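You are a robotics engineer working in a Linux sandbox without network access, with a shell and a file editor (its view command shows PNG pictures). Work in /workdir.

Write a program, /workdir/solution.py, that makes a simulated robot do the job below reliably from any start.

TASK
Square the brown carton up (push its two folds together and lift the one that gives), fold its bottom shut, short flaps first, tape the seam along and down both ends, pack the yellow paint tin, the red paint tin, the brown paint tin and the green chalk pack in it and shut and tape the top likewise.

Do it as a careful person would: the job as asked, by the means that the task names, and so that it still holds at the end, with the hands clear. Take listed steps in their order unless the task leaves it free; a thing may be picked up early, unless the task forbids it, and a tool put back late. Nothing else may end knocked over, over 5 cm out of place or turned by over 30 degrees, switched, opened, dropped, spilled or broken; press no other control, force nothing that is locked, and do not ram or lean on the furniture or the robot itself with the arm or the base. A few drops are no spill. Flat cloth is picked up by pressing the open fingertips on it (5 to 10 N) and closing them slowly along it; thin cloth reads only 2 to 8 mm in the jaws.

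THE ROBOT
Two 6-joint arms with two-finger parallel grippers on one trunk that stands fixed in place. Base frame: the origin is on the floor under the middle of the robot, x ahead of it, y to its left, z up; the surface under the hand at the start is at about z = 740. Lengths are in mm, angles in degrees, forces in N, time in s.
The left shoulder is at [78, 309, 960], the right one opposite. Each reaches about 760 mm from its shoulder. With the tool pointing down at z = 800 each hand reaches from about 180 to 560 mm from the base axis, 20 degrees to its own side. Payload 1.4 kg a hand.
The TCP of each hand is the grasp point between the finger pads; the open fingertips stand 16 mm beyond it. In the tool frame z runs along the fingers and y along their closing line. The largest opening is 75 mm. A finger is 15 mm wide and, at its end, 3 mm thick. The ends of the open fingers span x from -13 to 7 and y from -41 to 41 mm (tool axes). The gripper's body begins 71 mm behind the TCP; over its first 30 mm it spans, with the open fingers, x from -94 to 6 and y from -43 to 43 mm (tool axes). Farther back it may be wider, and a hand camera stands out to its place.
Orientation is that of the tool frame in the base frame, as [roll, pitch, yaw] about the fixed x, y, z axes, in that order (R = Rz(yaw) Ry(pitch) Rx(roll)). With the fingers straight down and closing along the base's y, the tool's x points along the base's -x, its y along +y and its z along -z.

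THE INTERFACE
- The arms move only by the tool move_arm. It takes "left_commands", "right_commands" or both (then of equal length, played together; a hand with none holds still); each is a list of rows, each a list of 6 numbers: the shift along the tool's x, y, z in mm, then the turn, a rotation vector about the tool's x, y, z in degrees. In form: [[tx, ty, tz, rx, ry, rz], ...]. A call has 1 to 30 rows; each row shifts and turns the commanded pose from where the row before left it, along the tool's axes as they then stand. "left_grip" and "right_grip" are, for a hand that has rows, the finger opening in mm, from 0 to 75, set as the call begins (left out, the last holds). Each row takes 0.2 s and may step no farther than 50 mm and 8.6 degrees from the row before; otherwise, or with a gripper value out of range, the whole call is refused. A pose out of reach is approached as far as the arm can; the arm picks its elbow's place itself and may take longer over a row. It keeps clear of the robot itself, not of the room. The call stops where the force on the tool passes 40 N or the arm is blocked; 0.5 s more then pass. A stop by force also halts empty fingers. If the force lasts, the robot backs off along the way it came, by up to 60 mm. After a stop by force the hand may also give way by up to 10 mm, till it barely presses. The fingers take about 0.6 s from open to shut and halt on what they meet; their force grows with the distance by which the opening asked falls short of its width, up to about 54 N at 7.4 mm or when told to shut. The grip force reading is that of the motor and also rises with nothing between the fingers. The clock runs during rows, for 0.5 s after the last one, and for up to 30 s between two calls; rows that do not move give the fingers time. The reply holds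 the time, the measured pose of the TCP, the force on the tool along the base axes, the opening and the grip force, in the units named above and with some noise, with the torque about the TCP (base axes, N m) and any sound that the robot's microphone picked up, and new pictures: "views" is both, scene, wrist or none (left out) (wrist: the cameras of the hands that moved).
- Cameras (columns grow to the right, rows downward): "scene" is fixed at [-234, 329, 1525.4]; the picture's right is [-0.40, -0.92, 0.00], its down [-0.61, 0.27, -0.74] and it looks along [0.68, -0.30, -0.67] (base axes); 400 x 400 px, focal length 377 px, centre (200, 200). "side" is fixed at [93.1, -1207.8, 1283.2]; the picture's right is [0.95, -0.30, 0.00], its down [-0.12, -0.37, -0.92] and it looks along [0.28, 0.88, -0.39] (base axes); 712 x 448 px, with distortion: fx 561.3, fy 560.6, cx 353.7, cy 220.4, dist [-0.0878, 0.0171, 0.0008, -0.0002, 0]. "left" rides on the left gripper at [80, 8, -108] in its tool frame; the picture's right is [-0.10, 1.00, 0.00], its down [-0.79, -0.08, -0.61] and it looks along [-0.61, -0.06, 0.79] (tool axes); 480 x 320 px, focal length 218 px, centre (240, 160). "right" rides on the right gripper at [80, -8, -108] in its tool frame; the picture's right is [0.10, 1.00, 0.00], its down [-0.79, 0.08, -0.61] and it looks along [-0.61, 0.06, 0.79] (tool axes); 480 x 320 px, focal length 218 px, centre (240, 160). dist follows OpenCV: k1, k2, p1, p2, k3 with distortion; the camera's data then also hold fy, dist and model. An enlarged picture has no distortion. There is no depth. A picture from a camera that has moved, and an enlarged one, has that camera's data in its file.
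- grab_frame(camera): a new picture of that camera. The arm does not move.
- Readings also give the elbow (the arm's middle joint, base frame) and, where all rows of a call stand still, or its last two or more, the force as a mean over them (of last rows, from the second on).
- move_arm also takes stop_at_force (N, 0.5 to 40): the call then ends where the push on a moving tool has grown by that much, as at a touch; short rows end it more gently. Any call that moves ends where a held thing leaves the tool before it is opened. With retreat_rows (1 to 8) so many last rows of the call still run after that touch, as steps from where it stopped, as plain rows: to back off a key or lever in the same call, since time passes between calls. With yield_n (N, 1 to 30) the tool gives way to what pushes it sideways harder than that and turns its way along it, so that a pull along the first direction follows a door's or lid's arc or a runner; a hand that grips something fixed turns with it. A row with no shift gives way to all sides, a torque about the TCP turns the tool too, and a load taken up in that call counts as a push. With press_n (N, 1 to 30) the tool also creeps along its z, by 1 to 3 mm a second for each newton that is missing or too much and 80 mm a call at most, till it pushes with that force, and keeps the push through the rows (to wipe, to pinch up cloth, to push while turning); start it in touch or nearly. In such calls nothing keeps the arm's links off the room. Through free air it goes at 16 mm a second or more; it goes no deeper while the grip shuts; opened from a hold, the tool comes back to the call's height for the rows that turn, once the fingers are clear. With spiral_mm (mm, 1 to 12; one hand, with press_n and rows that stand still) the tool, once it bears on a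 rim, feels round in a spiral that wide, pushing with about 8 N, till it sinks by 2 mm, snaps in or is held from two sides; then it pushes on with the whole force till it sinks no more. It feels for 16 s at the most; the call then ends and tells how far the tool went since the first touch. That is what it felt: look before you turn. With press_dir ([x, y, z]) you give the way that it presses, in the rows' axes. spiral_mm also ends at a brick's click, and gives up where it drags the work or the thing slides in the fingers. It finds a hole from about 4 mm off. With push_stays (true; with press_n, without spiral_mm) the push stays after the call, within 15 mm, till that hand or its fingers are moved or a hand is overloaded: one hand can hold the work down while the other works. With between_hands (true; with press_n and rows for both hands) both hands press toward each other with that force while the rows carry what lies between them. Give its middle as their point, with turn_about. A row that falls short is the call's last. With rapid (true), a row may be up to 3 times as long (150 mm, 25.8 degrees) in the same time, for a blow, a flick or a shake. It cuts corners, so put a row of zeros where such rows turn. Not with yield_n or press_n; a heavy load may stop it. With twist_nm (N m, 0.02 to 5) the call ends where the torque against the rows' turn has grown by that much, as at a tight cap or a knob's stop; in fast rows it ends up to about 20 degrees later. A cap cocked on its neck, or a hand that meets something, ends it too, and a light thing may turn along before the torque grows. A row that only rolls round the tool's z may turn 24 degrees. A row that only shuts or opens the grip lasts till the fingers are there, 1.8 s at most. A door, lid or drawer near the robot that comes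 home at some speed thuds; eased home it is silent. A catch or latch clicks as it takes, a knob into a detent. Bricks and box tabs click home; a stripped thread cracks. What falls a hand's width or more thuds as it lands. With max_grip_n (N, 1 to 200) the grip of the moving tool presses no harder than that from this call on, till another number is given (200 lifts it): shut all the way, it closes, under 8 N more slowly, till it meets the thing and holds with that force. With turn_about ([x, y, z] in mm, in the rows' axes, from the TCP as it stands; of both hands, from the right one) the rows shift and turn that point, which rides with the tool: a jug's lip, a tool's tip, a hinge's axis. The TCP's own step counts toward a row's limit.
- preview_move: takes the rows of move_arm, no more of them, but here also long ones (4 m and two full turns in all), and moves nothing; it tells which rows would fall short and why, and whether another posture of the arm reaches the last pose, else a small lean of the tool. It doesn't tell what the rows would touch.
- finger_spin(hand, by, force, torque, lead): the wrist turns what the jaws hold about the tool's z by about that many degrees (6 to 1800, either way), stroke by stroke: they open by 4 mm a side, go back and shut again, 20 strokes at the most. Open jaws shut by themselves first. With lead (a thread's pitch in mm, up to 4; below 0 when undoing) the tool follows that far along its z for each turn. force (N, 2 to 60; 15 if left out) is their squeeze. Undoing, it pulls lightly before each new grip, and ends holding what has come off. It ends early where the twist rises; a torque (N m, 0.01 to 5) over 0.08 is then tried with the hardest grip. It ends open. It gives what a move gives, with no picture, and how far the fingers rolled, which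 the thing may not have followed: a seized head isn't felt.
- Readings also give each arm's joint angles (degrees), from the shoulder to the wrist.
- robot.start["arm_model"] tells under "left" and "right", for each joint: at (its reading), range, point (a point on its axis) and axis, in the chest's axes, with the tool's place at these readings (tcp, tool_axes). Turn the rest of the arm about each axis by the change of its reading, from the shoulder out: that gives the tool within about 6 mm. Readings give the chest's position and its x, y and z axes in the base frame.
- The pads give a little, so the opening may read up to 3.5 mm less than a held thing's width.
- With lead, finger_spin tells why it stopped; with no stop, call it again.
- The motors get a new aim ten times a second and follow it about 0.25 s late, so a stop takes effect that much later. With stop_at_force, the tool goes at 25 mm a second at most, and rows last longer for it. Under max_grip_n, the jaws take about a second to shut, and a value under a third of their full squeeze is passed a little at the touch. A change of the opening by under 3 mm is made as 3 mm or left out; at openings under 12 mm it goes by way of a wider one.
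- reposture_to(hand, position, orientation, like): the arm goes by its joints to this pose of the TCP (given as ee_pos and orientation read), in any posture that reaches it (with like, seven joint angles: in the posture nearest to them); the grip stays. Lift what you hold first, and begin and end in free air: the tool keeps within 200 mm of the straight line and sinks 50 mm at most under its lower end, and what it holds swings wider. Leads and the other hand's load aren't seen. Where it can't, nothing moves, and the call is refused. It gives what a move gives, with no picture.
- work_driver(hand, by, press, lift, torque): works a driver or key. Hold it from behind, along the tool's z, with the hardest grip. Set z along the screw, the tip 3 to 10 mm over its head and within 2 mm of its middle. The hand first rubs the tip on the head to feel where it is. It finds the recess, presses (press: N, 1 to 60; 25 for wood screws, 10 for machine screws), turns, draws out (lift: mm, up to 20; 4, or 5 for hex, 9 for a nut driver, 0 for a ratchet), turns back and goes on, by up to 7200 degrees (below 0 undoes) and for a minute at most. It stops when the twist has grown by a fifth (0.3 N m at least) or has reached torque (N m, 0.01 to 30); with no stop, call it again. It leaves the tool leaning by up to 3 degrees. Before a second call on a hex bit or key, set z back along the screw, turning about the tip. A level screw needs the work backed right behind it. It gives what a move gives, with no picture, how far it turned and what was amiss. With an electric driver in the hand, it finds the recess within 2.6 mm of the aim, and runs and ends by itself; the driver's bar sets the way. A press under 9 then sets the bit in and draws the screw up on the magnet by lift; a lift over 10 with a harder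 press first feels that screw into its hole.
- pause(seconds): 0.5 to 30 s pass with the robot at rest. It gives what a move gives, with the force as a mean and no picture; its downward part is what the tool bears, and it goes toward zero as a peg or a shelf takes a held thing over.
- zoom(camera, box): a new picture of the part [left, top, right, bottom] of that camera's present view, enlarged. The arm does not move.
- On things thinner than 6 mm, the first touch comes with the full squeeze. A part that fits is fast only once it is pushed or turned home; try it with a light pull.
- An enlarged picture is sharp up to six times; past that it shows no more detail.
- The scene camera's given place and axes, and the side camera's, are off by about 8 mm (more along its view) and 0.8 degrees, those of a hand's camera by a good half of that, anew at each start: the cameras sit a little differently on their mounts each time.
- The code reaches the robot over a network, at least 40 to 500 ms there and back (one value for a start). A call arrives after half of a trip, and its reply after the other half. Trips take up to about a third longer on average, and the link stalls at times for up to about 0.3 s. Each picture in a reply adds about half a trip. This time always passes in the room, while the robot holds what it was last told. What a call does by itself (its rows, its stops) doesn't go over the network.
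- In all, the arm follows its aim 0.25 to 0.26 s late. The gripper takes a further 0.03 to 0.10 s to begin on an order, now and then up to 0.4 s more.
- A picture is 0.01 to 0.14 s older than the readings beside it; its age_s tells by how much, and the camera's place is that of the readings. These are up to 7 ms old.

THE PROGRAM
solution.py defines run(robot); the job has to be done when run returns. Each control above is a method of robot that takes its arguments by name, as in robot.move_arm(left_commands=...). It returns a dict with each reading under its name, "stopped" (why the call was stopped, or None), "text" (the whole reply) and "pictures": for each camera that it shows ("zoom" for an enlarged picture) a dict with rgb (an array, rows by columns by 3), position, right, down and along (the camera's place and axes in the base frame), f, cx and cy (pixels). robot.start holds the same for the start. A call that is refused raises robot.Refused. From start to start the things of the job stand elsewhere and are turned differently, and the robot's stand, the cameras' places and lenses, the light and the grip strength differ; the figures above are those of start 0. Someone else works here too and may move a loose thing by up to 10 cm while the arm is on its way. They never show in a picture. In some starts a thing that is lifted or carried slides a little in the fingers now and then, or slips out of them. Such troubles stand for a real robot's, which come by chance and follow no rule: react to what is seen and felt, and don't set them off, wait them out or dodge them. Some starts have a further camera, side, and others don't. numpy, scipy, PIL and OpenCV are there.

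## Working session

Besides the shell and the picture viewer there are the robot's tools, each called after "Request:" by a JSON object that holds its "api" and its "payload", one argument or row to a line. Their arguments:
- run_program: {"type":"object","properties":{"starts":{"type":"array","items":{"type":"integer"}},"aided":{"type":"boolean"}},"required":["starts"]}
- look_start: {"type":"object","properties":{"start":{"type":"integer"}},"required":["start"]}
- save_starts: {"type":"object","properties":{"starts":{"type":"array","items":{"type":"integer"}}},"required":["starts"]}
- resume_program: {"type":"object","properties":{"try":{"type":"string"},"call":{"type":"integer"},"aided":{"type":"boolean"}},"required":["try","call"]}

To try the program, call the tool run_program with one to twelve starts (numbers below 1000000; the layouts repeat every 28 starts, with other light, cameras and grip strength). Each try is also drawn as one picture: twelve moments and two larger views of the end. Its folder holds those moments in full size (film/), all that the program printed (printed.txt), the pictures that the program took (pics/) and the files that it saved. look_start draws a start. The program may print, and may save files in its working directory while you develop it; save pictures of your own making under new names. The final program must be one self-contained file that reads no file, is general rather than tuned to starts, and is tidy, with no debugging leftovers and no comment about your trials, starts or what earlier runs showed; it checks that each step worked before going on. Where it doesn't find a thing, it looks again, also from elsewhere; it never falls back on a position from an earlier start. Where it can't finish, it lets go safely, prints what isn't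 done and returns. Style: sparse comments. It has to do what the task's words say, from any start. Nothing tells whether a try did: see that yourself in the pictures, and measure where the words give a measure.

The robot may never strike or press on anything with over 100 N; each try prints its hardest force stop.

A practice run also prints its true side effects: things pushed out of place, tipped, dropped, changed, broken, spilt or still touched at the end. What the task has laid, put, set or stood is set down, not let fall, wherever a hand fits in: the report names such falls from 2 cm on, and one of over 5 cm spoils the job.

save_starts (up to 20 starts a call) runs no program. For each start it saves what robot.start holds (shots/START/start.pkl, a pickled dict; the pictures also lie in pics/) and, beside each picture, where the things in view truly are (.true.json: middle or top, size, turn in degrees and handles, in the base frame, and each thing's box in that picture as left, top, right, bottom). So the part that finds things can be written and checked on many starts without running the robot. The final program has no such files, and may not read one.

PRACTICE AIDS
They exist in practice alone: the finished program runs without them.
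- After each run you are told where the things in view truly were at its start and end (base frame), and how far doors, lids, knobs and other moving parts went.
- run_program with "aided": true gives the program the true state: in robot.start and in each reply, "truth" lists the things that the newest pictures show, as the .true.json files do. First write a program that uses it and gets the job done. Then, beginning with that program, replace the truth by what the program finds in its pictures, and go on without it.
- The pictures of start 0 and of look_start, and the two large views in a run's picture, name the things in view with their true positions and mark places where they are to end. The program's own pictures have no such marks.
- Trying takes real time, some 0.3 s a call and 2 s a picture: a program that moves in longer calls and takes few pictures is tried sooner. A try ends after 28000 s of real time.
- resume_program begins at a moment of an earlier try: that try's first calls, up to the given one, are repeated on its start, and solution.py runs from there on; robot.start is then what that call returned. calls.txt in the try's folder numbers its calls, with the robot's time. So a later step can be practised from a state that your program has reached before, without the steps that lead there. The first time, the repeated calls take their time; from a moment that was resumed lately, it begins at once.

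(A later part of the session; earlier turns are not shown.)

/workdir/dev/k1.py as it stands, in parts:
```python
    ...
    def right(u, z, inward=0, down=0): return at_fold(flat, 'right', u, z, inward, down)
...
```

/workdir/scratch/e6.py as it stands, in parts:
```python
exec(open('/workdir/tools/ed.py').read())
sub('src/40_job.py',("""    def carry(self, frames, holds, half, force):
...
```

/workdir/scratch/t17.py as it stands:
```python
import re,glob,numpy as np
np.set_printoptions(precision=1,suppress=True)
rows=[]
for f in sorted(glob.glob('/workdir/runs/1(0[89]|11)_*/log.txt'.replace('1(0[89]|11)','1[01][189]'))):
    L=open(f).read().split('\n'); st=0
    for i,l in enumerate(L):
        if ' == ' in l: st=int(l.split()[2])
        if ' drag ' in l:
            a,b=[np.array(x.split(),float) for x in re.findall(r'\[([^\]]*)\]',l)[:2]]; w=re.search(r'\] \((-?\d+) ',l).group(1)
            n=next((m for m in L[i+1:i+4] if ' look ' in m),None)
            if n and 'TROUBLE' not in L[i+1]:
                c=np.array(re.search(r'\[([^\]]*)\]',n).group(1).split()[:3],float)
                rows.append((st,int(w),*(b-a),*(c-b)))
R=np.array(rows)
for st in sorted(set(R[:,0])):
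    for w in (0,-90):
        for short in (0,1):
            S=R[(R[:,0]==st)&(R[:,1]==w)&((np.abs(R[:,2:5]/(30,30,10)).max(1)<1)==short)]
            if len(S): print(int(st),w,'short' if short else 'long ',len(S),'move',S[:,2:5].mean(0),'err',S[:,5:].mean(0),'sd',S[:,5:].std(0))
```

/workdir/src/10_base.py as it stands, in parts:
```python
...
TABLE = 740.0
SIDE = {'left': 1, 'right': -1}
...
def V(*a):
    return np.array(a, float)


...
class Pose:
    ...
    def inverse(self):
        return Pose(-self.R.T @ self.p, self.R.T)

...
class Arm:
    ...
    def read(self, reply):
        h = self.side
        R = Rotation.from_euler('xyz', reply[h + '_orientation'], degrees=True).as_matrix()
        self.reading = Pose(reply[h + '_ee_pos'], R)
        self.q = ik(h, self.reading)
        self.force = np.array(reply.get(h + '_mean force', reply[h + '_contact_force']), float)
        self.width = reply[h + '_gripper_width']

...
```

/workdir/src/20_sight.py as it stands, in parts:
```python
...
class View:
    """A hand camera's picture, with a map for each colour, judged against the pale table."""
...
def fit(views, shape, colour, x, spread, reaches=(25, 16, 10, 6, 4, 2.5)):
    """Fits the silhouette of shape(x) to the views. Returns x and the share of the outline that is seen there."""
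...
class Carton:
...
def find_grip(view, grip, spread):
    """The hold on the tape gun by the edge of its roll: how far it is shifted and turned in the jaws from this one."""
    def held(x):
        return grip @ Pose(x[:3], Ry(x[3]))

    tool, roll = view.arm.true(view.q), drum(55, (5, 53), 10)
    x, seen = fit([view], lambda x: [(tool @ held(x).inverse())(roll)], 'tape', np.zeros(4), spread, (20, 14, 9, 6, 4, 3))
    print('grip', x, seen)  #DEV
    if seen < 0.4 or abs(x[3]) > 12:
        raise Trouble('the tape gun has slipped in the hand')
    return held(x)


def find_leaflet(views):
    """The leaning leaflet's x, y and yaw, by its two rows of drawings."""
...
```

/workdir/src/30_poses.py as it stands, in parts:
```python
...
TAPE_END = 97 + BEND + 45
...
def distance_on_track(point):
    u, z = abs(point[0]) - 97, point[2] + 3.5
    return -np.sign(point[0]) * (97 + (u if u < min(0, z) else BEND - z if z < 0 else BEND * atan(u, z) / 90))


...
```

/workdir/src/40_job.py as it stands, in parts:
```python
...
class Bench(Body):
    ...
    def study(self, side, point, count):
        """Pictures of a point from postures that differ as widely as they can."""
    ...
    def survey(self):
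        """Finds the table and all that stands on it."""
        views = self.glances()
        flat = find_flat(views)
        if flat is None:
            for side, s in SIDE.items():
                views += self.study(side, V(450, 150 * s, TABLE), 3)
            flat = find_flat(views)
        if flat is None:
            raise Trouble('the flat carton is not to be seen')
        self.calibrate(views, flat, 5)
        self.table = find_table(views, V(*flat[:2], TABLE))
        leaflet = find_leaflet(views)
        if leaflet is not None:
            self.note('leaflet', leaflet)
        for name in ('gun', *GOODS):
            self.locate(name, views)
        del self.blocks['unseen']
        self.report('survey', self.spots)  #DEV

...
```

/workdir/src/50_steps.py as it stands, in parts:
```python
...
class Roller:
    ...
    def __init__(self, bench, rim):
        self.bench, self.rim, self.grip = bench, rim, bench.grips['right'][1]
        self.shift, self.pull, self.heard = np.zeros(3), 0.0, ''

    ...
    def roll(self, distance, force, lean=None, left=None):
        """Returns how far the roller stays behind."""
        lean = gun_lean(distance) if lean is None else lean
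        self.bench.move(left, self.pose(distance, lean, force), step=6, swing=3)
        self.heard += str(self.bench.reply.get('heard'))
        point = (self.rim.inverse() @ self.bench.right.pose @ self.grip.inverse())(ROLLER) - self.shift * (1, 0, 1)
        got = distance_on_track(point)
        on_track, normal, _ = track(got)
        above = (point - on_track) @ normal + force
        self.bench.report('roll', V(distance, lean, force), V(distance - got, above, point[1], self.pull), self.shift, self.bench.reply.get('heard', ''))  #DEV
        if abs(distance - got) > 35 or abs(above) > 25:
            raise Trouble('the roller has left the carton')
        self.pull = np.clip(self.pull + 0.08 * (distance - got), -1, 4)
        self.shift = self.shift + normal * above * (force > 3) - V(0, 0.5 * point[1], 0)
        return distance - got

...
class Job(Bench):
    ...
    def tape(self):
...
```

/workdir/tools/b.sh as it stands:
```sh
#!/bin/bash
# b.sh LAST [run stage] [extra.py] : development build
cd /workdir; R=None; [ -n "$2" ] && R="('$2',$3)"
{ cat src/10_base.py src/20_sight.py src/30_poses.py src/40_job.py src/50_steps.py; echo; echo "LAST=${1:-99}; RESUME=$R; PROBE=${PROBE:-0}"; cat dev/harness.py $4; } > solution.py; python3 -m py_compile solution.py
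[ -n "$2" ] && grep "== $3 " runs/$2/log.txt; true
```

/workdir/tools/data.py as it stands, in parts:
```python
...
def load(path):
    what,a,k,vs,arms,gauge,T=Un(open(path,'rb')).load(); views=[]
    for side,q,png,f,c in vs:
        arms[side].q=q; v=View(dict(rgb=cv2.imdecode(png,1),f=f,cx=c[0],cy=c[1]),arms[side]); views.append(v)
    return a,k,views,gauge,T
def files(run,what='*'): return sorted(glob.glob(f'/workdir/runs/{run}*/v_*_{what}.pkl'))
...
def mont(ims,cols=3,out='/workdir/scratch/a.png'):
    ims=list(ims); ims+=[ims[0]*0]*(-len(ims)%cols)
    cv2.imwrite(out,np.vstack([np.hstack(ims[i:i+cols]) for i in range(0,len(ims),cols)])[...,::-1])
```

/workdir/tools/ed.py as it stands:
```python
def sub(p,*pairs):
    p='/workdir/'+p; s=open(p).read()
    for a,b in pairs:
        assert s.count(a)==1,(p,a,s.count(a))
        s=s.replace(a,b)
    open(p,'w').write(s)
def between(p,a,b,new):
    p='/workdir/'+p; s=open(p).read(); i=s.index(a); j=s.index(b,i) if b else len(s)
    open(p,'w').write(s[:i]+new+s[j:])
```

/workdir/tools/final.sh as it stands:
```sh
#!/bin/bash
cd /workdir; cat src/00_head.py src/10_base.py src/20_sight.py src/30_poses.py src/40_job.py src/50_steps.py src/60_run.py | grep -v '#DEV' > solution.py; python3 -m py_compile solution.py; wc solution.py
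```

```bash
cd /workdir; cat > scratch/e7.py <<'E'
exec(open('/workdir/tools/ed.py').read())
sub('src/50_steps.py',("self.shift, self.pull, self.heard = np.zeros(3), 0.0, ''","self.shift, self.pull, self.got, self.heard = np.zeros(3), 0.0, -TAPE_END, ''"),
("""        \"\"\"Returns how far the roller stays behind.\"\"\"
""","""        \"\"\"Returns how far the roller stays behind. Where it has sprung ahead, it is not led back over the tape.\"\"\"
        distance = np.clip(self.got - 12, distance, TAPE_END)
"""),
("        got = distance_on_track(point)\n","        got = self.got = distance_on_track(point)\n"),
("if abs(distance - got) > 35 or abs(above) > 25:","if not -80 < distance - got < 45 or abs(above) > 30:"),
("self.pull = np.clip(self.pull + 0.08 * (distance - got), -1, 4)","self.pull = np.clip(self.pull + 0.08 * (distance - got), -1, 4 if force > 3 else 1.2)"))
E
python3 scratch/e7.py; grep -B4 -A3 TROUBLE runs/112_start41/log.txt | cut -c1-170; grep -B5 -A6 TROUBLE runs/112_start46/log.txt | cut -c1-230; grep -h lags runs/112_start65/log.txt | tail -9; sed -i "s/1\[01\]\[189\]/112/" scratch/t17.py; python3 scratch/t17.py
```

```text
414 station taping_room [460 -60 -28] 10.00 10
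417 close gun [ 433.  -540.5   12.1  740.2] [ 432.  -541.3   10.7  742.6] 0.71 0.93 true [ 436.4 -543.2  769. ] 10.00 0
419 close gun [ 432.  -541.3   10.7  742.6] [ 433.2 -538.3   11.4  741.3] 0.69 0.85 true [ 436.4 -543.2  769. ] 10.00 0
428 grip [-0.6  2.8 -3.   0. ] 0.32
428 TROUBLE Trouble('the tape gun has slipped in the hand') tape pick lift find_grip
441 look [460 -61 -27.5 r0 s87 U36,74,42,85 L1,1,1,-1] 0.87 | true [455.4 -60.8 861. ] y-27.0 t90 s87 kb=39 fb=40 lb=88 rb=88
441 station taping_room [460 -60 -28] 10.00 10
444 close gun [ 433.2 -538.3   11.4  741.3] [ 431.9 -538.9   11.6  742.4] 0.75 0.92 true [ 436.1 -540.6  769. ] 11.00 0
271 station short_flaps_room [405   0 -90] 10.00 10
274 pinch left 2.60
287 short right [ 7.  15.  20.8 28.2 29.9 32.4 34.1 35.6 36. ] 12.00
298 look [391 45 -94.1 r0 s86 U-1,0,-5,-1 L2,-0,0,0] 0.71 | true [390.4  35.7 861. ] y-89.9 t90 s92 kb=-5 rb=8
304 look [392 36 -90.4 r0 s92 U-0,9,-5,0 L0,2,1,1] 0.97 | true [390.4  35.7 861. ] y-89.9 t90 s92 kb=-5 rb=8
304 TROUBLE Trouble('the flap does not stay folded') fold_short_flaps fold
314 look [392 36 -90.5 r0 s92 U-2,9,-5,1 L0,1,1,1] 0.96 | true [390.4  35.7 861. ] y-89.9 t90 s92 kb=-5 rb=8
314 station short_flaps_room [390   0 -96] 9.87 9.25
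317 pinch left 2.60
335 short right [  8.9  20.1  26.4  34.3  45.   64.4  85.3 110.  125.7 142.9 150.8 157.7] 7.49
346 look [390 29 -90.6 r0 s86 U-1,74,-5,0 L-0,1,1,1] 0.97 | true [388.9  28.2 861. ] y-89.9 t90 s86 kb=-5 rb=74
346 station short_flaps_room [405   0 -90] 10.00 10
871 lags [2.9 2.8] [3.5 1.2] [0. 0.]
872 lags [2.9 2.8] [3.3 1. ] [ 0.1 -0.3]
873 lags [2.9 2.8] [2.8 1. ] [ 0.2 -0.7]
937 lags [4.  3.7] [-0.9  2.4] [0. 0.]
938 lags [4.  3.7] [0.7 2.4] [-1.  -0.3]
939 lags [4.  3.7] [4.9 2.4] [-1.6 -0.5]
960 lags [-2.9 -0.6] [ 1.7 -2.8] [0. 0.]
961 lags [-2.9 -0.6] [ 1.6 -2.5] [ 0.9 -0.4]
962 lags [-2.9 -0.6] [ 1.6 -2.1] [ 1.8 -0.8]Traceback (most recent call last):
  File "/workdir/scratch/t17.py", line 15, in <module>
    for st in sorted(set(R[:,0])):
                         ~^^^^^
IndexError: too many indices for array: array is 1-dimensional, but 2 were indexed
```

```bash
cd /workdir; grep -h " grip " runs/112_start41/log.txt; grep -h " grip " runs/11[12]_*/log.txt | awk '{print $NF}' | sort -n | head -8 | tr '\n' ' '; ls runs/112_start41/pics | grep -E "^(42[0-9]|45[0-9]|46[0-9])_.*png"; sed -i "s/L\[i+1:i+4\]/L[i+1:i+7]/" scratch/t17.py; python3 scratch/t17.py
```

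```text
428 grip [-0.6  2.8 -3.   0. ] 0.32
455 grip [-1.4  3.4  2.  -0. ] 0.53
462 grip [-0.8  0.1 -0.   3.1] 0.99
960 grip [ 0.8  2.6 -1.9  0. ] 0.50
969 grip [-0.6  0.7 -0.   3.6] 1.02
0.32 0.50 0.53 0.69 0.72 0.76 0.76 0.79 422_right.png
460_left.png
463_right.png
468_right.png
4 0 long  12 move [  83.1 -144.1    4.3] err [-1.2 -3.1  2.1] sd [1.4 1.3 0.5]
5 0 long  12 move [-37.4  91.6  34.5] err [-2.7 -4.2  3.4] sd [1.8 1.7 1.3]
5 -90 long  12 move [ 22.7 -25.8  16.6] err [ 0.4 -0.2  0.6] sd [1.1 0.9 0.7]
6 0 long  13 move [ 10.8  22.4 -35.4] err [-3.2  0.2  1.9] sd [2.6 1.7 1.3]
6 0 short 1 move [ 2.6 -1.2 -3.5] err [0.  0.  1.3] sd [0. 0. 0.]
6 -90 long  11 move [-35.5  30.6 -21.5] err [3.5 1.3 0.8] sd [1.9 1.1 1.2]
7 0 long  12 move [-20.4  11.8  43.8] err [ 0.5  0.9 -0.4] sd [1.9 1.9 1.3]
7 -90 long  3 move [-7.7 88.4 19.9] err [-0.6  1.7 -1.5] sd [2.  1.9 0.9]
11 0 long  11 move [  6.   15.5 -52. ] err [-0.3  0.1 -0.3] sd [1.2 1.7 0.9]
11 -90 long  2 move [  -2.5 -159.4  -30.2] err [ 1.5  0.5 -1.6] sd [2.2 0.5 0.3]
12 0 long  11 move [  77.2 -150.8    8.8] err [-0.8  0.9 -0.5] sd [1.6 1.6 0.9]
13 0 long  12 move [-29.4  94.4  35.9] err [ 2.5  1.5 -1.4] sd [1.8 2.  1. ]
13 -90 long  11 move [30.8  4.7 22.5] err [-1.7  0.8 -1. ] sd [2.3 1.5 2.2]
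13 -90 short 1 move [ 6.7 -0.7  4.6] err [ 0.  -2.   0.5] sd [0. 0. 0.]
```

```bash
cd /workdir; cat > scratch/t19.py <<'E'
exec(open('/workdir/tools/data.py').read())
import os
ims=[]
for s in ('41','40'):
    L=[l.split()[0] for l in open(f'/workdir/runs/112_start{s}/log.txt') if ' grip ' in l][:2]
    P=sorted(glob.glob(f'/workdir/runs/112_start{s}/pics/*right.png'))
    print(L,len(P),[os.path.basename(p) for p in P[:3]])
    a,k,views,gauge,T=load(files('112_start'+s,'close')[0])
for p in sorted(glob.glob('/workdir/runs/112_start41/pics/*right.png')):
    rgb=cv2.imread(p)[...,::-1]; v=View(dict(rgb=rgb,f=218,cx=240,cy=160),views[0].arm)
    if v.maps['tape'].mean()>0.04: ims+=[np.uint8(v.rgb),np.uint8(np.dstack([v.maps['tape']*255,v.shown*100,v.shown*0]))]; print(p)
mont(ims[:8],4)
E
python3 scratch/t19.py
```

```text
['428', '455'] 66 ['000_right.png', '013_right.png', '015_right.png']
['430', '439'] 70 ['000_right.png', '014_right.png', '016_right.png']
/workdir/runs/112_start41/pics/1036_right.png
/workdir/runs/112_start41/pics/514_right.png
```

View /workdir/scratch/a.png

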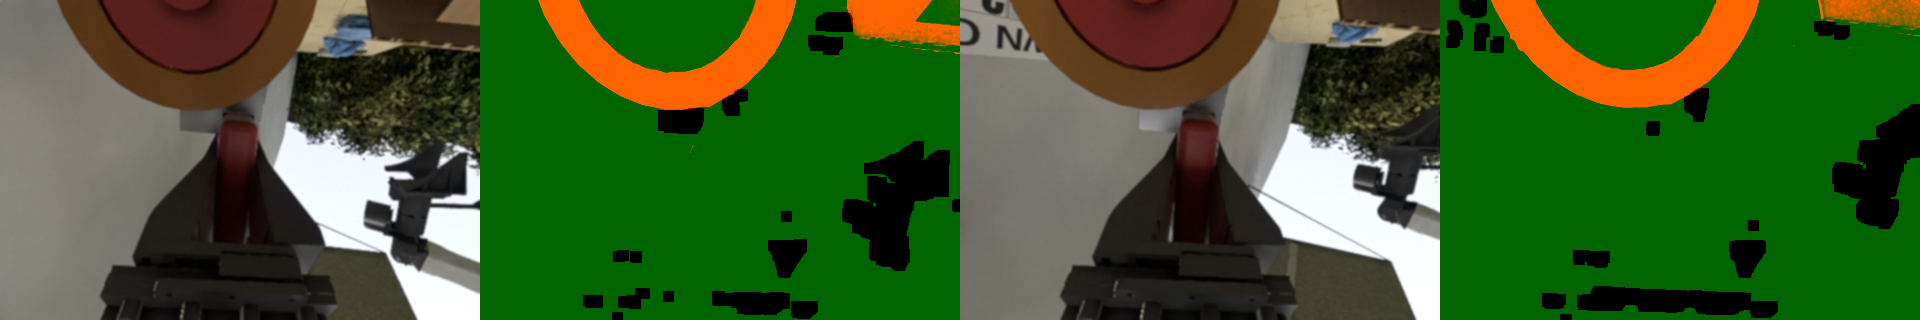

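```bash
cd /workdir; cat > scratch/t19.py <<'E'
exec(open('/workdir/tools/data.py').read())
ims=[]
a,k,views,gauge,T=load(files('112_start41','close')[0])
P=[p for p in sorted(glob.glob('/workdir/runs/112_start41/pics/*right.png')) if 468<int(p.split('/')[-1].split('_')[0])<512]
for p in P:
    rgb=cv2.imread(p)[...,::-1]; v=View(dict(rgb=rgb,f=218,cx=240,cy=160),views[0].arm)
    if v.rgb[200,232,0]>1.5*v.rgb[200,232,2] and v.rgb[200,205].max()<110:
        ims+=[np.uint8(v.rgb),np.uint8(np.dstack([v.maps['tape']*255,v.maps['card']*255,v.shown*0]))]; print(p,v.rgb[100,190],v.rgb[130,100])
mont(ims[:4],4)
E
python3 scratch/t19.py
```

```text
/workdir/runs/112_start41/pics/479_right.png [215.8 174.3 139.5] [218.8 215.3 202.1]
/workdir/runs/112_start41/pics/507_right.png [209.6 168.8 133.9] [212.1 209.2 195.7]
```

View /workdir/scratch/a.png

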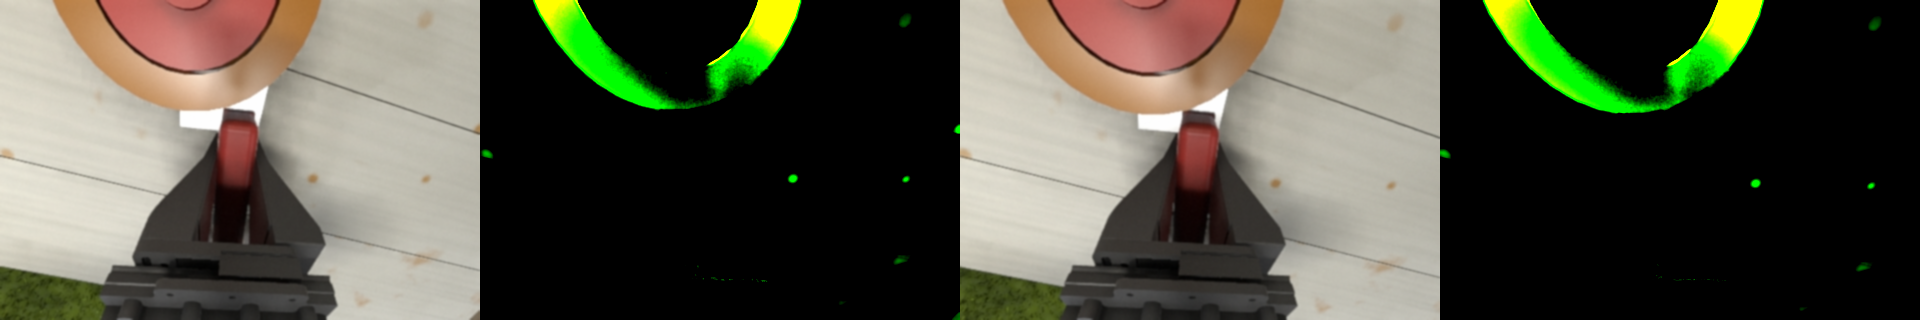

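```bash
cd /workdir; cat > scratch/e8.py <<'E'
exec(open('/workdir/tools/ed.py').read())
sub('src/20_sight.py',("""    x, seen = fit([view], lambda x: [(tool @ held(x).inverse())(roll)], 'tape', np.zeros(4), spread, (20, 14, 9, 6, 4, 3))
""","""    x, seen = max((fit([view], lambda x: [(tool @ held(x).inverse())(roll)], colour, np.zeros(4), spread, (20, 14, 9, 6, 4, 3))
                   for colour in ('tape', 'card')), key=lambda found: found[1])
"""),("if seen < 0.4 or abs(x[3]) > 12:","if seen < 0.3 or abs(x[3]) > 12:"))
sub('src/40_job.py',("""        leaflet = find_leaflet(views)
        if leaflet is not None:
""","""        leaflet = find_leaflet(views)
        if leaflet is None:
            leaflet = find_leaflet(views + [view for side in SIDE for view in self.study(side, V(650, -150, TABLE), 2)])
        if leaflet is not None:
"""))
E
python3 scratch/e8.py; python3 tools/mock.py low 6 6 | cut -c1-200; tools/b.sh 99
```

```text
start 6
  calls 220 cpu 4
```

Request:
{"api": "run_program", "payload": {
  "starts": [28,29,30,32,33,36,38,48,73,87,69,63],
  "aided": true
}}

```text
start 28: the program ran to its end; ended at 2042 s after 1123 calls; force stops 0; side effects: none; picture: runs/113_start28/film.png
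truly, at the start (base frame, mm): brown carton middle [391.0, -208.0, 742.0], turned -110.0 degrees; yellow paint tin middle [368.0, 18.0, 759.0], turned 62.0 degrees; brown carton inside top [350.0, -192.0, 813.0], turned -110.0 degrees; red paint tin middle [369.0, 192.0, 759.0], turned 145.0 degrees; brown paint tin middle [469.0, 87.0, 759.0], turned 75.0 degrees; green chalk pack middle [279.0, 107.0, 753.0], turned -117.0 degrees; brown carton left bottom flap middle [325.0, -151.0, 748.0], turned to 0.0 degrees (shut 90.0, open 0.0); brown carton front bottom flap middle [311.0, -178.0, 742.0], turned to 0.0 degrees (shut 90.0, open 0.0); brown carton left wall middle [402.0, -180.0, 748.0], turned to 2.0 degrees (shut 90.0, open 0.0); brown carton back bottom flap middle [262.0, -309.0, 751.0], turned to 0.0 degrees (shut 90.0, open 0.0); brown carton right bottom flap middle [255.0, -338.0, 744.0], turned to -0.0 degrees (shut 90.0, open 0.0); brown carton back wall middle [343.0, -339.0, 751.0], turned to 178.0 degrees (shut 90.0, open 0.0); brown carton left top flap middle [479.0, -209.0, 748.0], turned to 0.0 degrees (shut 90.0, open 0.0); brown carton right wall middle [332.0, -367.0, 744.0], turned to 2.0 degrees (shut 90.0, open 0.0); brown carton front top flap middle [472.0, -238.0, 742.0], turned to 0.0 degrees (shut 90.0, open 0.0); brown carton back top flap middle [423.0, -369.0, 751.0], turned to 0.0 degrees (shut 90.0, open 0.0)
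truly, at the end (base frame, mm): brown carton middle [469.0, 181.0, 792.0], turned -17.0 degrees; yellow paint tin middle [476.0, 60.0, 766.0], turned 123.0 degrees; brown carton inside top [448.0, 112.0, 748.0], turned -17.0 degrees; red paint tin middle [428.0, 162.0, 766.0], turned 78.0 degrees; brown paint tin middle [502.0, 139.0, 766.0], turned -5.0 degrees; green chalk pack middle [408.0, 91.0, 760.0], turned 73.0 degrees; brown carton left top flap middle [388.0, 132.0, 839.0], turned to 90.0 degrees (shut 90.0, open 0.0); brown carton front top flap middle [458.0, 147.0, 843.0], turned to 90.3 degrees (shut 90.0, open 0.0); brown carton left wall middle [354.0, 140.0, 792.0], turned to 87.2 degrees (shut 90.0, open 0.0); red tape gun middle [456.0, -595.0, 769.0], turned -10.0 degrees; brown carton back top flap middle [444.0, 76.0, 843.0], turned to 90.1 degrees (shut 90.0, open 0.0); brown carton left bottom flap middle [388.0, 132.0, 745.0], turned to 89.7 degrees (shut 90.0, open 0.0); brown carton right top flap middle [514.0, 91.0, 839.0], turned to 90.0 degrees (shut 90.0, open 0.0)
truly, parts that move: brown carton left bottom flap turns from 90 (shut) to 0 (open) degrees: 0 at the start, 0 to 138.1 on the way, 89.7 at the end; brown carton front bottom flap turns from 90 (shut) to 0 (open) degrees: 0 at the start, -1.1 to 90.3 on the way, 90 at the end; brown carton left wall turns from 90 (shut) to 0 (open) degrees: 2 at the start, 2 to 135 on the way, 87.2 at the end; brown carton back bottom flap turns from 90 (shut) to 0 (open) degrees: 0 at the start, -20 to 90.3 on the way, 90 at the end; brown carton right bottom flap turns from 90 (shut) to 0 (open) degrees: -0 at the start, -0 to 133.3 on the way, 89.7 at the end; brown carton back wall turns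 from 90 (shut) to 0 (open) degrees: 178 at the start, 45 to 178 on the way, 92.8 at the end; brown carton left top flap turns from 90 (shut) to 0 (open) degrees: 0 at the start, 0 to 137.9 on the way, 90 at the end; brown carton right wall turns from 90 (shut) to 0 (open) degrees: 2 at the start, 2 to 135 on the way, 87.2 at the end
done 1123

start 29: the program ran to its end; ended at 2260 s after 1131 calls; force stops 0; side effects: none; picture: runs/113_start29/film.png
truly, at the start (base frame, mm): brown carton middle [385.0, -263.0, 742.0], turned -16.0 degrees; yellow paint tin middle [330.0, 47.0, 759.0], turned -167.0 degrees; brown carton inside top [373.0, -306.0, 813.0], turned -16.0 degrees; red paint tin middle [389.0, -61.0, 759.0], turned 134.0 degrees; brown paint tin middle [468.0, 123.0, 759.0], turned 118.0 degrees; green chalk pack middle [378.0, 167.0, 753.0], turned 123.0 degrees; brown carton left wall middle [356.0, -255.0, 748.0], turned to 2.0 degrees (shut 90.0, open 0.0); brown carton left bottom flap middle [333.0, -334.0, 748.0], turned to 0.0 degrees (shut 90.0, open 0.0); brown carton left top flap middle [380.0, -175.0, 748.0], turned to 0.0 degrees (shut 90.0, open 0.0); brown carton front bottom flap middle [361.0, -346.0, 742.0], turned to 0.0 degrees (shut 90.0, open 0.0); brown carton front top flap middle [410.0, -180.0, 742.0], turned to 0.0 degrees (shut 90.0, open 0.0); brown carton back wall middle [519.0, -303.0, 751.0], turned to 178.0 degrees (shut 90.0, open 0.0); brown carton back bottom flap middle [495.0, -385.0, 751.0], turned to 0.0 degrees (shut 90.0, open 0.0); brown carton back top flap middle [544.0, -220.0, 751.0], turned to 0.0 degrees (shut 90.0, open 0.0); brown carton right bottom flap middle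 [525.0, -390.0, 744.0], turned to -0.0 degrees (shut 90.0, open 0.0); red tape gun middle [479.0, -561.0, 769.0], turned -12.0 degrees
truly, at the end (base frame, mm): brown carton middle [519.0, 36.0, 792.0], turned -34.0 degrees; yellow paint tin middle [495.0, -80.0, 766.0], turned -26.0 degrees; brown carton inside top [479.0, -23.0, 748.0], turned -34.0 degrees; red paint tin middle [471.0, 25.0, 766.0], turned 73.0 degrees; brown paint tin middle [536.0, -14.0, 766.0], turned 73.0 degrees; green chalk pack middle [435.0, -32.0, 760.0], turned -124.0 degrees; red tape gun middle [482.0, -560.0, 769.0], turned -12.0 degrees; brown carton back wall middle [445.0, -87.0, 792.0], turned to 92.8 degrees (shut 90.0, open 0.0); brown carton back top flap middle [464.0, -57.0, 843.0], turned to 90.0 degrees (shut 90.0, open 0.0)
truly, parts that move: brown carton left wall turns from 90 (shut) to 0 (open) degrees: 2 at the start, 2 to 135 on the way, 87.2 at the end; brown carton left bottom flap turns from 90 (shut) to 0 (open) degrees: 0 at the start, 0 to 152.5 on the way, 89.7 at the end; brown carton left top flap turns from 90 (shut) to 0 (open) degrees: 0 at the start, 0 to 137.7 on the way, 90 at the end; brown carton front bottom flap turns from 90 (shut) to 0 (open) degrees: 0 at the start, -1.4 to 90.3 on the way, 90 at the end; brown carton front top flap turns from 90 (shut) to 0 (open) degrees: 0 at the start, -0.4 to 90.3 on the way, 90.3 at the end; brown carton back wall turns from 90 (shut) to 0 (open) degrees: 178 at the start, 45 to 178 on the way, 92.8 at the end; brown carton back bottom flap turns from 90 (shut) to 0 (open) degrees: 0 at the start, -19.1 to 90.3 on the way, 90 at the end; brown carton back top flap turns from 90 (shut) to 0 (open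) degrees: 0 at the start, -1.4 to 90.3 on the way, 90 at the end
done 1131

start 30: the program ran to its end; ended at 1960 s after 1094 calls; force stops 0; side effects: none; picture: runs/113_start30/film.png
truly, at the start (base frame, mm): brown carton middle [351.0, -74.0, 742.0], turned -88.0 degrees; yellow paint tin middle [592.0, 59.0, 759.0], turned 168.0 degrees; brown carton inside top [307.0, -76.0, 813.0], turned -88.0 degrees; red paint tin middle [454.0, 216.0, 759.0], turned 146.0 degrees; brown paint tin middle [361.0, 132.0, 759.0], turned -132.0 degrees; green chalk pack middle [470.0, 106.0, 753.0], turned -173.0 degrees; brown carton left wall middle [350.0, -44.0, 748.0], turned to 2.0 degrees (shut 90.0, open 0.0); brown carton left bottom flap middle [268.0, -47.0, 748.0], turned to 0.0 degrees (shut 90.0, open 0.0); brown carton front bottom flap middle [265.0, -77.0, 742.0], turned to 0.0 degrees (shut 90.0, open 0.0); brown carton back wall middle [356.0, -214.0, 751.0], turned to 178.0 degrees (shut 90.0, open 0.0); brown carton back bottom flap middle [270.0, -217.0, 751.0], turned to 0.0 degrees (shut 90.0, open 0.0); brown carton left top flap middle [433.0, -41.0, 748.0], turned to 0.0 degrees (shut 90.0, open 0.0); brown carton front top flap middle [437.0, -71.0, 742.0], turned to 0.0 degrees (shut 90.0, open 0.0); brown carton right wall middle [357.0, -244.0, 744.0], turned to 2.0 degrees (shut 90.0, open 0.0); brown carton right bottom flap middle [275.0, -247.0, 744.0], turned to -0.0 degrees (shut 90.0, open 0.0); brown carton back top flap middle [442.0, -211.0, 751.0], turned to 0.0 degrees (shut 90.0, open 0.0)
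truly, at the end (base frame, mm): brown carton middle [546.0, 64.0, 792.0], turned -28.0 degrees; yellow paint tin middle [534.0, -56.0, 766.0], turned -105.0 degrees; brown carton inside top [512.0, 1.0, 748.0], turned -28.0 degrees; red paint tin middle [501.0, 51.0, 766.0], turned 43.0 degrees; brown paint tin middle [569.0, 17.0, 766.0], turned 161.0 degrees; green chalk pack middle [470.0, -13.0, 760.0], turned -119.0 degrees; red tape gun middle [496.0, -447.0, 769.0], turned 23.0 degrees; brown carton left top flap middle [457.0, 32.0, 839.0], turned to 89.9 degrees (shut 90.0, open 0.0); brown carton left wall middle [425.0, 47.0, 792.0], turned to 87.2 degrees (shut 90.0, open 0.0)
truly, parts that move: brown carton left wall turns from 90 (shut) to 0 (open) degrees: 2 at the start, 2 to 135 on the way, 87.2 at the end; brown carton left bottom flap turns from 90 (shut) to 0 (open) degrees: 0 at the start, 0 to 136.3 on the way, 89.7 at the end; brown carton front bottom flap turns from 90 (shut) to 0 (open) degrees: 0 at the start, -0.6 to 90.4 on the way, 90 at the end; brown carton back wall turns from 90 (shut) to 0 (open) degrees: 178 at the start, 45 to 178 on the way, 92.8 at the end; brown carton back bottom flap turns from 90 (shut) to 0 (open) degrees: 0 at the start, -20.6 to 90.3 on the way, 90 at the end; brown carton left top flap turns from 90 (shut) to 0 (open) degrees: 0 at the start, 0 to 137.9 on the way, 89.9 at the end; brown carton front top flap turns from 90 (shut) to 0 (open) degrees: 0 at the start, -0.5 to 90.3 on the way, 90.2 at the end; brown carton right wall turns from 90 (shut) to 0 (open) degrees: 2 at the start, 2 to 135 on the way, 87.2 at the end
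done 1094

start 32: the program ran to its end; ended at 2119 s after 1138 calls; force stops 0; side effects: none; picture: runs/113_start32/film.png
truly, at the start (base frame, mm): brown carton middle [370.0, -160.0, 742.0], turned -90.0 degrees; yellow paint tin middle [412.0, -17.0, 759.0], turned -178.0 degrees; brown carton inside top [325.0, -160.0, 813.0], turned -90.0 degrees; red paint tin middle [554.0, 7.0, 759.0], turned 107.0 degrees; brown paint tin middle [445.0, 180.0, 759.0], turned 11.0 degrees; green chalk pack middle [361.0, 83.0, 753.0], turned -141.0 degrees; brown carton back wall middle [370.0, -300.0, 751.0], turned to 178.0 degrees (shut 90.0, open 0.0); brown carton back bottom flap middle [284.0, -300.0, 751.0], turned to 0.0 degrees (shut 90.0, open 0.0); brown carton right wall middle [370.0, -330.0, 744.0], turned to 2.0 degrees (shut 90.0, open 0.0); brown carton right bottom flap middle [288.0, -330.0, 744.0], turned to -0.0 degrees (shut 90.0, open 0.0); brown carton back top flap middle [456.0, -300.0, 751.0], turned to 0.0 degrees (shut 90.0, open 0.0); brown carton left wall middle [370.0, -130.0, 748.0], turned to 2.0 degrees (shut 90.0, open 0.0); brown carton front bottom flap middle [284.0, -160.0, 742.0], turned to 0.0 degrees (shut 90.0, open 0.0); brown carton left bottom flap middle [288.0, -130.0, 748.0], turned to 0.0 degrees (shut 90.0, open 0.0); brown carton front top flap middle [456.0, -160.0, 742.0], turned to 0.0 degrees (shut 90.0, open 0.0); brown carton left top flap middle [452.0, -130.0, 748.0], turned to 0.0 degrees (shut 90.0, open 0.0)
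truly, at the end (base frame, mm): brown carton middle [514.0, 27.0, 792.0], turned -34.0 degrees; yellow paint tin middle [489.0, -91.0, 766.0], turned -80.0 degrees; brown carton inside top [475.0, -32.0, 748.0], turned -34.0 degrees; red paint tin middle [469.0, 19.0, 766.0], turned 14.0 degrees; brown paint tin middle [530.0, -23.0, 766.0], turned -40.0 degrees; green chalk pack middle [430.0, -39.0, 760.0], turned -125.0 degrees; red tape gun middle [402.0, -557.0, 769.0], turned 10.0 degrees; brown carton back wall middle [440.0, -96.0, 792.0], turned to 92.6 degrees (shut 90.0, open 0.0); brown carton back top flap middle [460.0, -66.0, 843.0], turned to 90.1 degrees (shut 90.0, open 0.0)
truly, parts that move: brown carton back wall turns from 90 (shut) to 0 (open) degrees: 178 at the start, 45 to 178 on the way, 92.6 at the end; brown carton back bottom flap turns from 90 (shut) to 0 (open) degrees: 0 at the start, -18.7 to 90.3 on the way, 90 at the end; brown carton right wall turns from 90 (shut) to 0 (open) degrees: 2 at the start, 2 to 135 on the way, 87.4 at the end; brown carton right bottom flap turns from 90 (shut) to 0 (open) degrees: -0 at the start, -0 to 133.2 on the way, 89.7 at the end; brown carton back top flap turns from 90 (shut) to 0 (open) degrees: 0 at the start, -2.5 to 90.3 on the way, 90.1 at the end; brown carton left wall turns from 90 (shut) to 0 (open) degrees: 2 at the start, 2 to 135 on the way, 87.4 at the end; brown carton front bottom flap turns from 90 (shut) to 0 (open) degrees: 0 at the start, -2.2 to 90.3 on the way, 90 at the end; brown carton left bottom flap turns from 90 (shut) to 0 (open) degrees: 0 at the start, 0 to 152.4 on the way, 89.7 at the end
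done 1138

start 33: the program ran to its end; ended at 2009 s after 1059 calls; force stops 0; side effects: none; picture: runs/113_start33/film.png
truly, at the start (base frame, mm): brown carton middle [522.0, 48.0, 742.0], turned -91.0 degrees; yellow paint tin middle [366.0, 205.0, 759.0], turned -86.0 degrees; brown carton inside top [478.0, 49.0, 813.0], turned -91.0 degrees; red paint tin middle [386.0, 310.0, 759.0], turned 104.0 degrees; brown paint tin middle [290.0, 126.0, 759.0], turned -154.0 degrees; green chalk pack middle [600.0, 218.0, 753.0], turned 178.0 degrees; brown carton back bottom flap middle [433.0, -89.0, 751.0], turned to 0.0 degrees (shut 90.0, open 0.0); brown carton right bottom flap middle [436.0, -120.0, 744.0], turned to -0.0 degrees (shut 90.0, open 0.0); brown carton front bottom flap middle [436.0, 50.0, 742.0], turned to 0.0 degrees (shut 90.0, open 0.0); brown carton left bottom flap middle [440.0, 80.0, 748.0], turned to 0.0 degrees (shut 90.0, open 0.0); brown carton back wall middle [519.0, -91.0, 751.0], turned to 178.0 degrees (shut 90.0, open 0.0); brown carton right wall middle [518.0, -122.0, 744.0], turned to 2.0 degrees (shut 90.0, open 0.0); brown carton left wall middle [523.0, 79.0, 748.0], turned to 2.0 degrees (shut 90.0, open 0.0); brown carton back top flap middle [605.0, -93.0, 751.0], turned to 0.0 degrees (shut 90.0, open 0.0); brown carton right top flap middle [601.0, -123.0, 744.0], turned to -0.0 degrees (shut 90.0, open 0.0); brown carton front top flap middle [609.0, 46.0, 742.0], turned to 0.0 degrees (shut 90.0, open 0.0)
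truly, at the end (base frame, mm): brown carton middle [529.0, 61.0, 792.0], turned -28.0 degrees; yellow paint tin middle [513.0, -58.0, 766.0], turned -7.0 degrees; brown carton inside top [495.0, -3.0, 748.0], turned -28.0 degrees; red paint tin middle [483.0, 51.0, 766.0], turned -13.0 degrees; brown paint tin middle [552.0, 16.0, 766.0], turned -179.0 degrees; green chalk pack middle [453.0, -12.0, 760.0], turned -118.0 degrees; red tape gun middle [436.0, -430.0, 769.0], turned 26.0 degrees; brown carton left top flap middle [441.0, 28.0, 839.0], turned to 90.0 degrees (shut 90.0, open 0.0); brown carton left wall middle [408.0, 43.0, 792.0], turned to 87.2 degrees (shut 90.0, open 0.0)
truly, parts that move: brown carton back bottom flap turns from 90 (shut) to 0 (open) degrees: 0 at the start, -18.6 to 90.3 on the way, 90 at the end; brown carton right bottom flap turns from 90 (shut) to 0 (open) degrees: -0 at the start, -0 to 137.3 on the way, 89.7 at the end; brown carton front bottom flap turns from 90 (shut) to 0 (open) degrees: 0 at the start, -1.5 to 90.4 on the way, 90 at the end; brown carton left bottom flap turns from 90 (shut) to 0 (open) degrees: 0 at the start, 0 to 151.1 on the way, 89.7 at the end; brown carton back wall turns from 90 (shut) to 0 (open) degrees: 178 at the start, 45 to 178 on the way, 92.8 at the end; brown carton right wall turns from 90 (shut) to 0 (open) degrees: 2 at the start, 2 to 135 on the way, 87.2 at the end; brown carton left wall turns from 90 (shut) to 0 (open) degrees: 2 at the start, 2 to 135 on the way, 87.2 at the end; brown carton back top flap turns from 90 (shut) to 0 (open) degrees: 0 at the start, -0.9 to 90.4 on the way, 90.1 at the end
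done 1059

start 36: the program ran to its end; ended at 2000 s after 1143 calls; force stops 0; side effects: none; picture: runs/113_start36/film.png
truly, at the start (base frame, mm): brown carton middle [432.0, -101.0, 742.0], turned -107.0 degrees; yellow paint tin middle [497.0, 205.0, 759.0], turned 14.0 degrees; brown carton inside top [389.0, -89.0, 813.0], turned -107.0 degrees; red paint tin middle [591.0, 226.0, 759.0], turned -89.0 degrees; brown paint tin middle [416.0, 64.0, 759.0], turned -45.0 degrees; green chalk pack middle [330.0, 215.0, 753.0], turned 101.0 degrees; brown carton front bottom flap middle [349.0, -77.0, 742.0], turned to 0.0 degrees (shut 90.0, open 0.0); brown carton left bottom flap middle [361.0, -49.0, 748.0], turned to 0.0 degrees (shut 90.0, open 0.0); brown carton back bottom flap middle [309.0, -211.0, 751.0], turned to 0.0 degrees (shut 90.0, open 0.0); brown carton right bottom flap middle [304.0, -241.0, 744.0], turned to -0.0 degrees (shut 90.0, open 0.0); brown carton left wall middle [440.0, -73.0, 748.0], turned to 2.0 degrees (shut 90.0, open 0.0); brown carton back wall middle [391.0, -236.0, 751.0], turned to 178.0 degrees (shut 90.0, open 0.0); brown carton right wall middle [383.0, -265.0, 744.0], turned to 2.0 degrees (shut 90.0, open 0.0); brown carton left top flap middle [519.0, -96.0, 748.0], turned to 0.0 degrees (shut 90.0, open 0.0); brown carton front top flap middle [514.0, -126.0, 742.0], turned to 0.0 degrees (shut 90.0, open 0.0); brown carton back top flap middle [474.0, -260.0, 751.0], turned to 0.0 degrees (shut 90.0, open 0.0)
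truly, at the end (base frame, mm): brown carton middle [521.0, 94.0, 792.0], turned -29.0 degrees; yellow paint tin middle [504.0, -23.0, 766.0], turned 57.0 degrees; brown carton inside top [486.0, 32.0, 748.0], turned -29.0 degrees; red paint tin middle [474.0, 82.0, 766.0], turned 90.0 degrees; brown paint tin middle [543.0, 51.0, 766.0], turned -130.0 degrees; green chalk pack middle [444.0, 24.0, 760.0], turned 62.0 degrees; red tape gun middle [468.0, -460.0, 769.0], turned -9.0 degrees; brown carton left top flap middle [431.0, 64.0, 839.0], turned to 89.9 degrees (shut 90.0, open 0.0); brown carton left wall middle [400.0, 80.0, 792.0], turned to 87.2 degrees (shut 90.0, open 0.0); brown carton front top flap middle [503.0, 63.0, 843.0], turned to 90.2 degrees (shut 90.0, open 0.0)
truly, parts that move: brown carton front bottom flap turns from 90 (shut) to 0 (open) degrees: 0 at the start, -1.2 to 90.4 on the way, 90 at the end; brown carton left bottom flap turns from 90 (shut) to 0 (open) degrees: 0 at the start, 0 to 150.1 on the way, 89.7 at the end; brown carton back bottom flap turns from 90 (shut) to 0 (open) degrees: 0 at the start, -19.1 to 90.3 on the way, 90 at the end; brown carton right bottom flap turns from 90 (shut) to 0 (open) degrees: -0 at the start, -0 to 135.6 on the way, 89.7 at the end; brown carton left wall turns from 90 (shut) to 0 (open) degrees: 2 at the start, 2 to 135 on the way, 87.2 at the end; brown carton back wall turns from 90 (shut) to 0 (open) degrees: 178 at the start, 45 to 178 on the way, 92.8 at the end; brown carton right wall turns from 90 (shut) to 0 (open) degrees: 2 at the start, 2 to 135 on the way, 87.2 at the end; brown carton left top flap turns from 90 (shut) to 0 (open) degrees: 0 at the start, 0 to 137.8 on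 the way, 89.9 at the end
done 1143

start 38: the program ran to its end; ended at 2236 s after 1240 calls; force stops 0; side effects: none; picture: runs/113_start38/film.png
truly, at the start (base frame, mm): brown carton middle [520.0, -110.0, 742.0], turned -90.0 degrees; yellow paint tin middle [596.0, 237.0, 759.0], turned 115.0 degrees; brown carton inside top [475.0, -110.0, 813.0], turned -90.0 degrees; red paint tin middle [499.0, 28.0, 759.0], turned -18.0 degrees; brown paint tin middle [413.0, 65.0, 759.0], turned -165.0 degrees; green chalk pack middle [389.0, 174.0, 753.0], turned -36.0 degrees; brown carton back bottom flap middle [434.0, -250.0, 751.0], turned to 0.0 degrees (shut 90.0, open 0.0); brown carton front bottom flap middle [434.0, -110.0, 742.0], turned to 0.0 degrees (shut 90.0, open 0.0); brown carton left bottom flap middle [438.0, -80.0, 748.0], turned to 0.0 degrees (shut 90.0, open 0.0); brown carton right bottom flap middle [438.0, -280.0, 744.0], turned to -0.0 degrees (shut 90.0, open 0.0); brown carton back wall middle [520.0, -250.0, 751.0], turned to 178.0 degrees (shut 90.0, open 0.0); brown carton left wall middle [520.0, -80.0, 748.0], turned to 2.0 degrees (shut 90.0, open 0.0); brown carton back top flap middle [606.0, -250.0, 751.0], turned to 0.0 degrees (shut 90.0, open 0.0); brown carton front top flap middle [606.0, -110.0, 742.0], turned to 0.0 degrees (shut 90.0, open 0.0); brown carton left top flap middle [602.0, -80.0, 748.0], turned to 0.0 degrees (shut 90.0, open 0.0); red tape gun middle [554.0, -506.0, 769.0], turned 10.0 degrees
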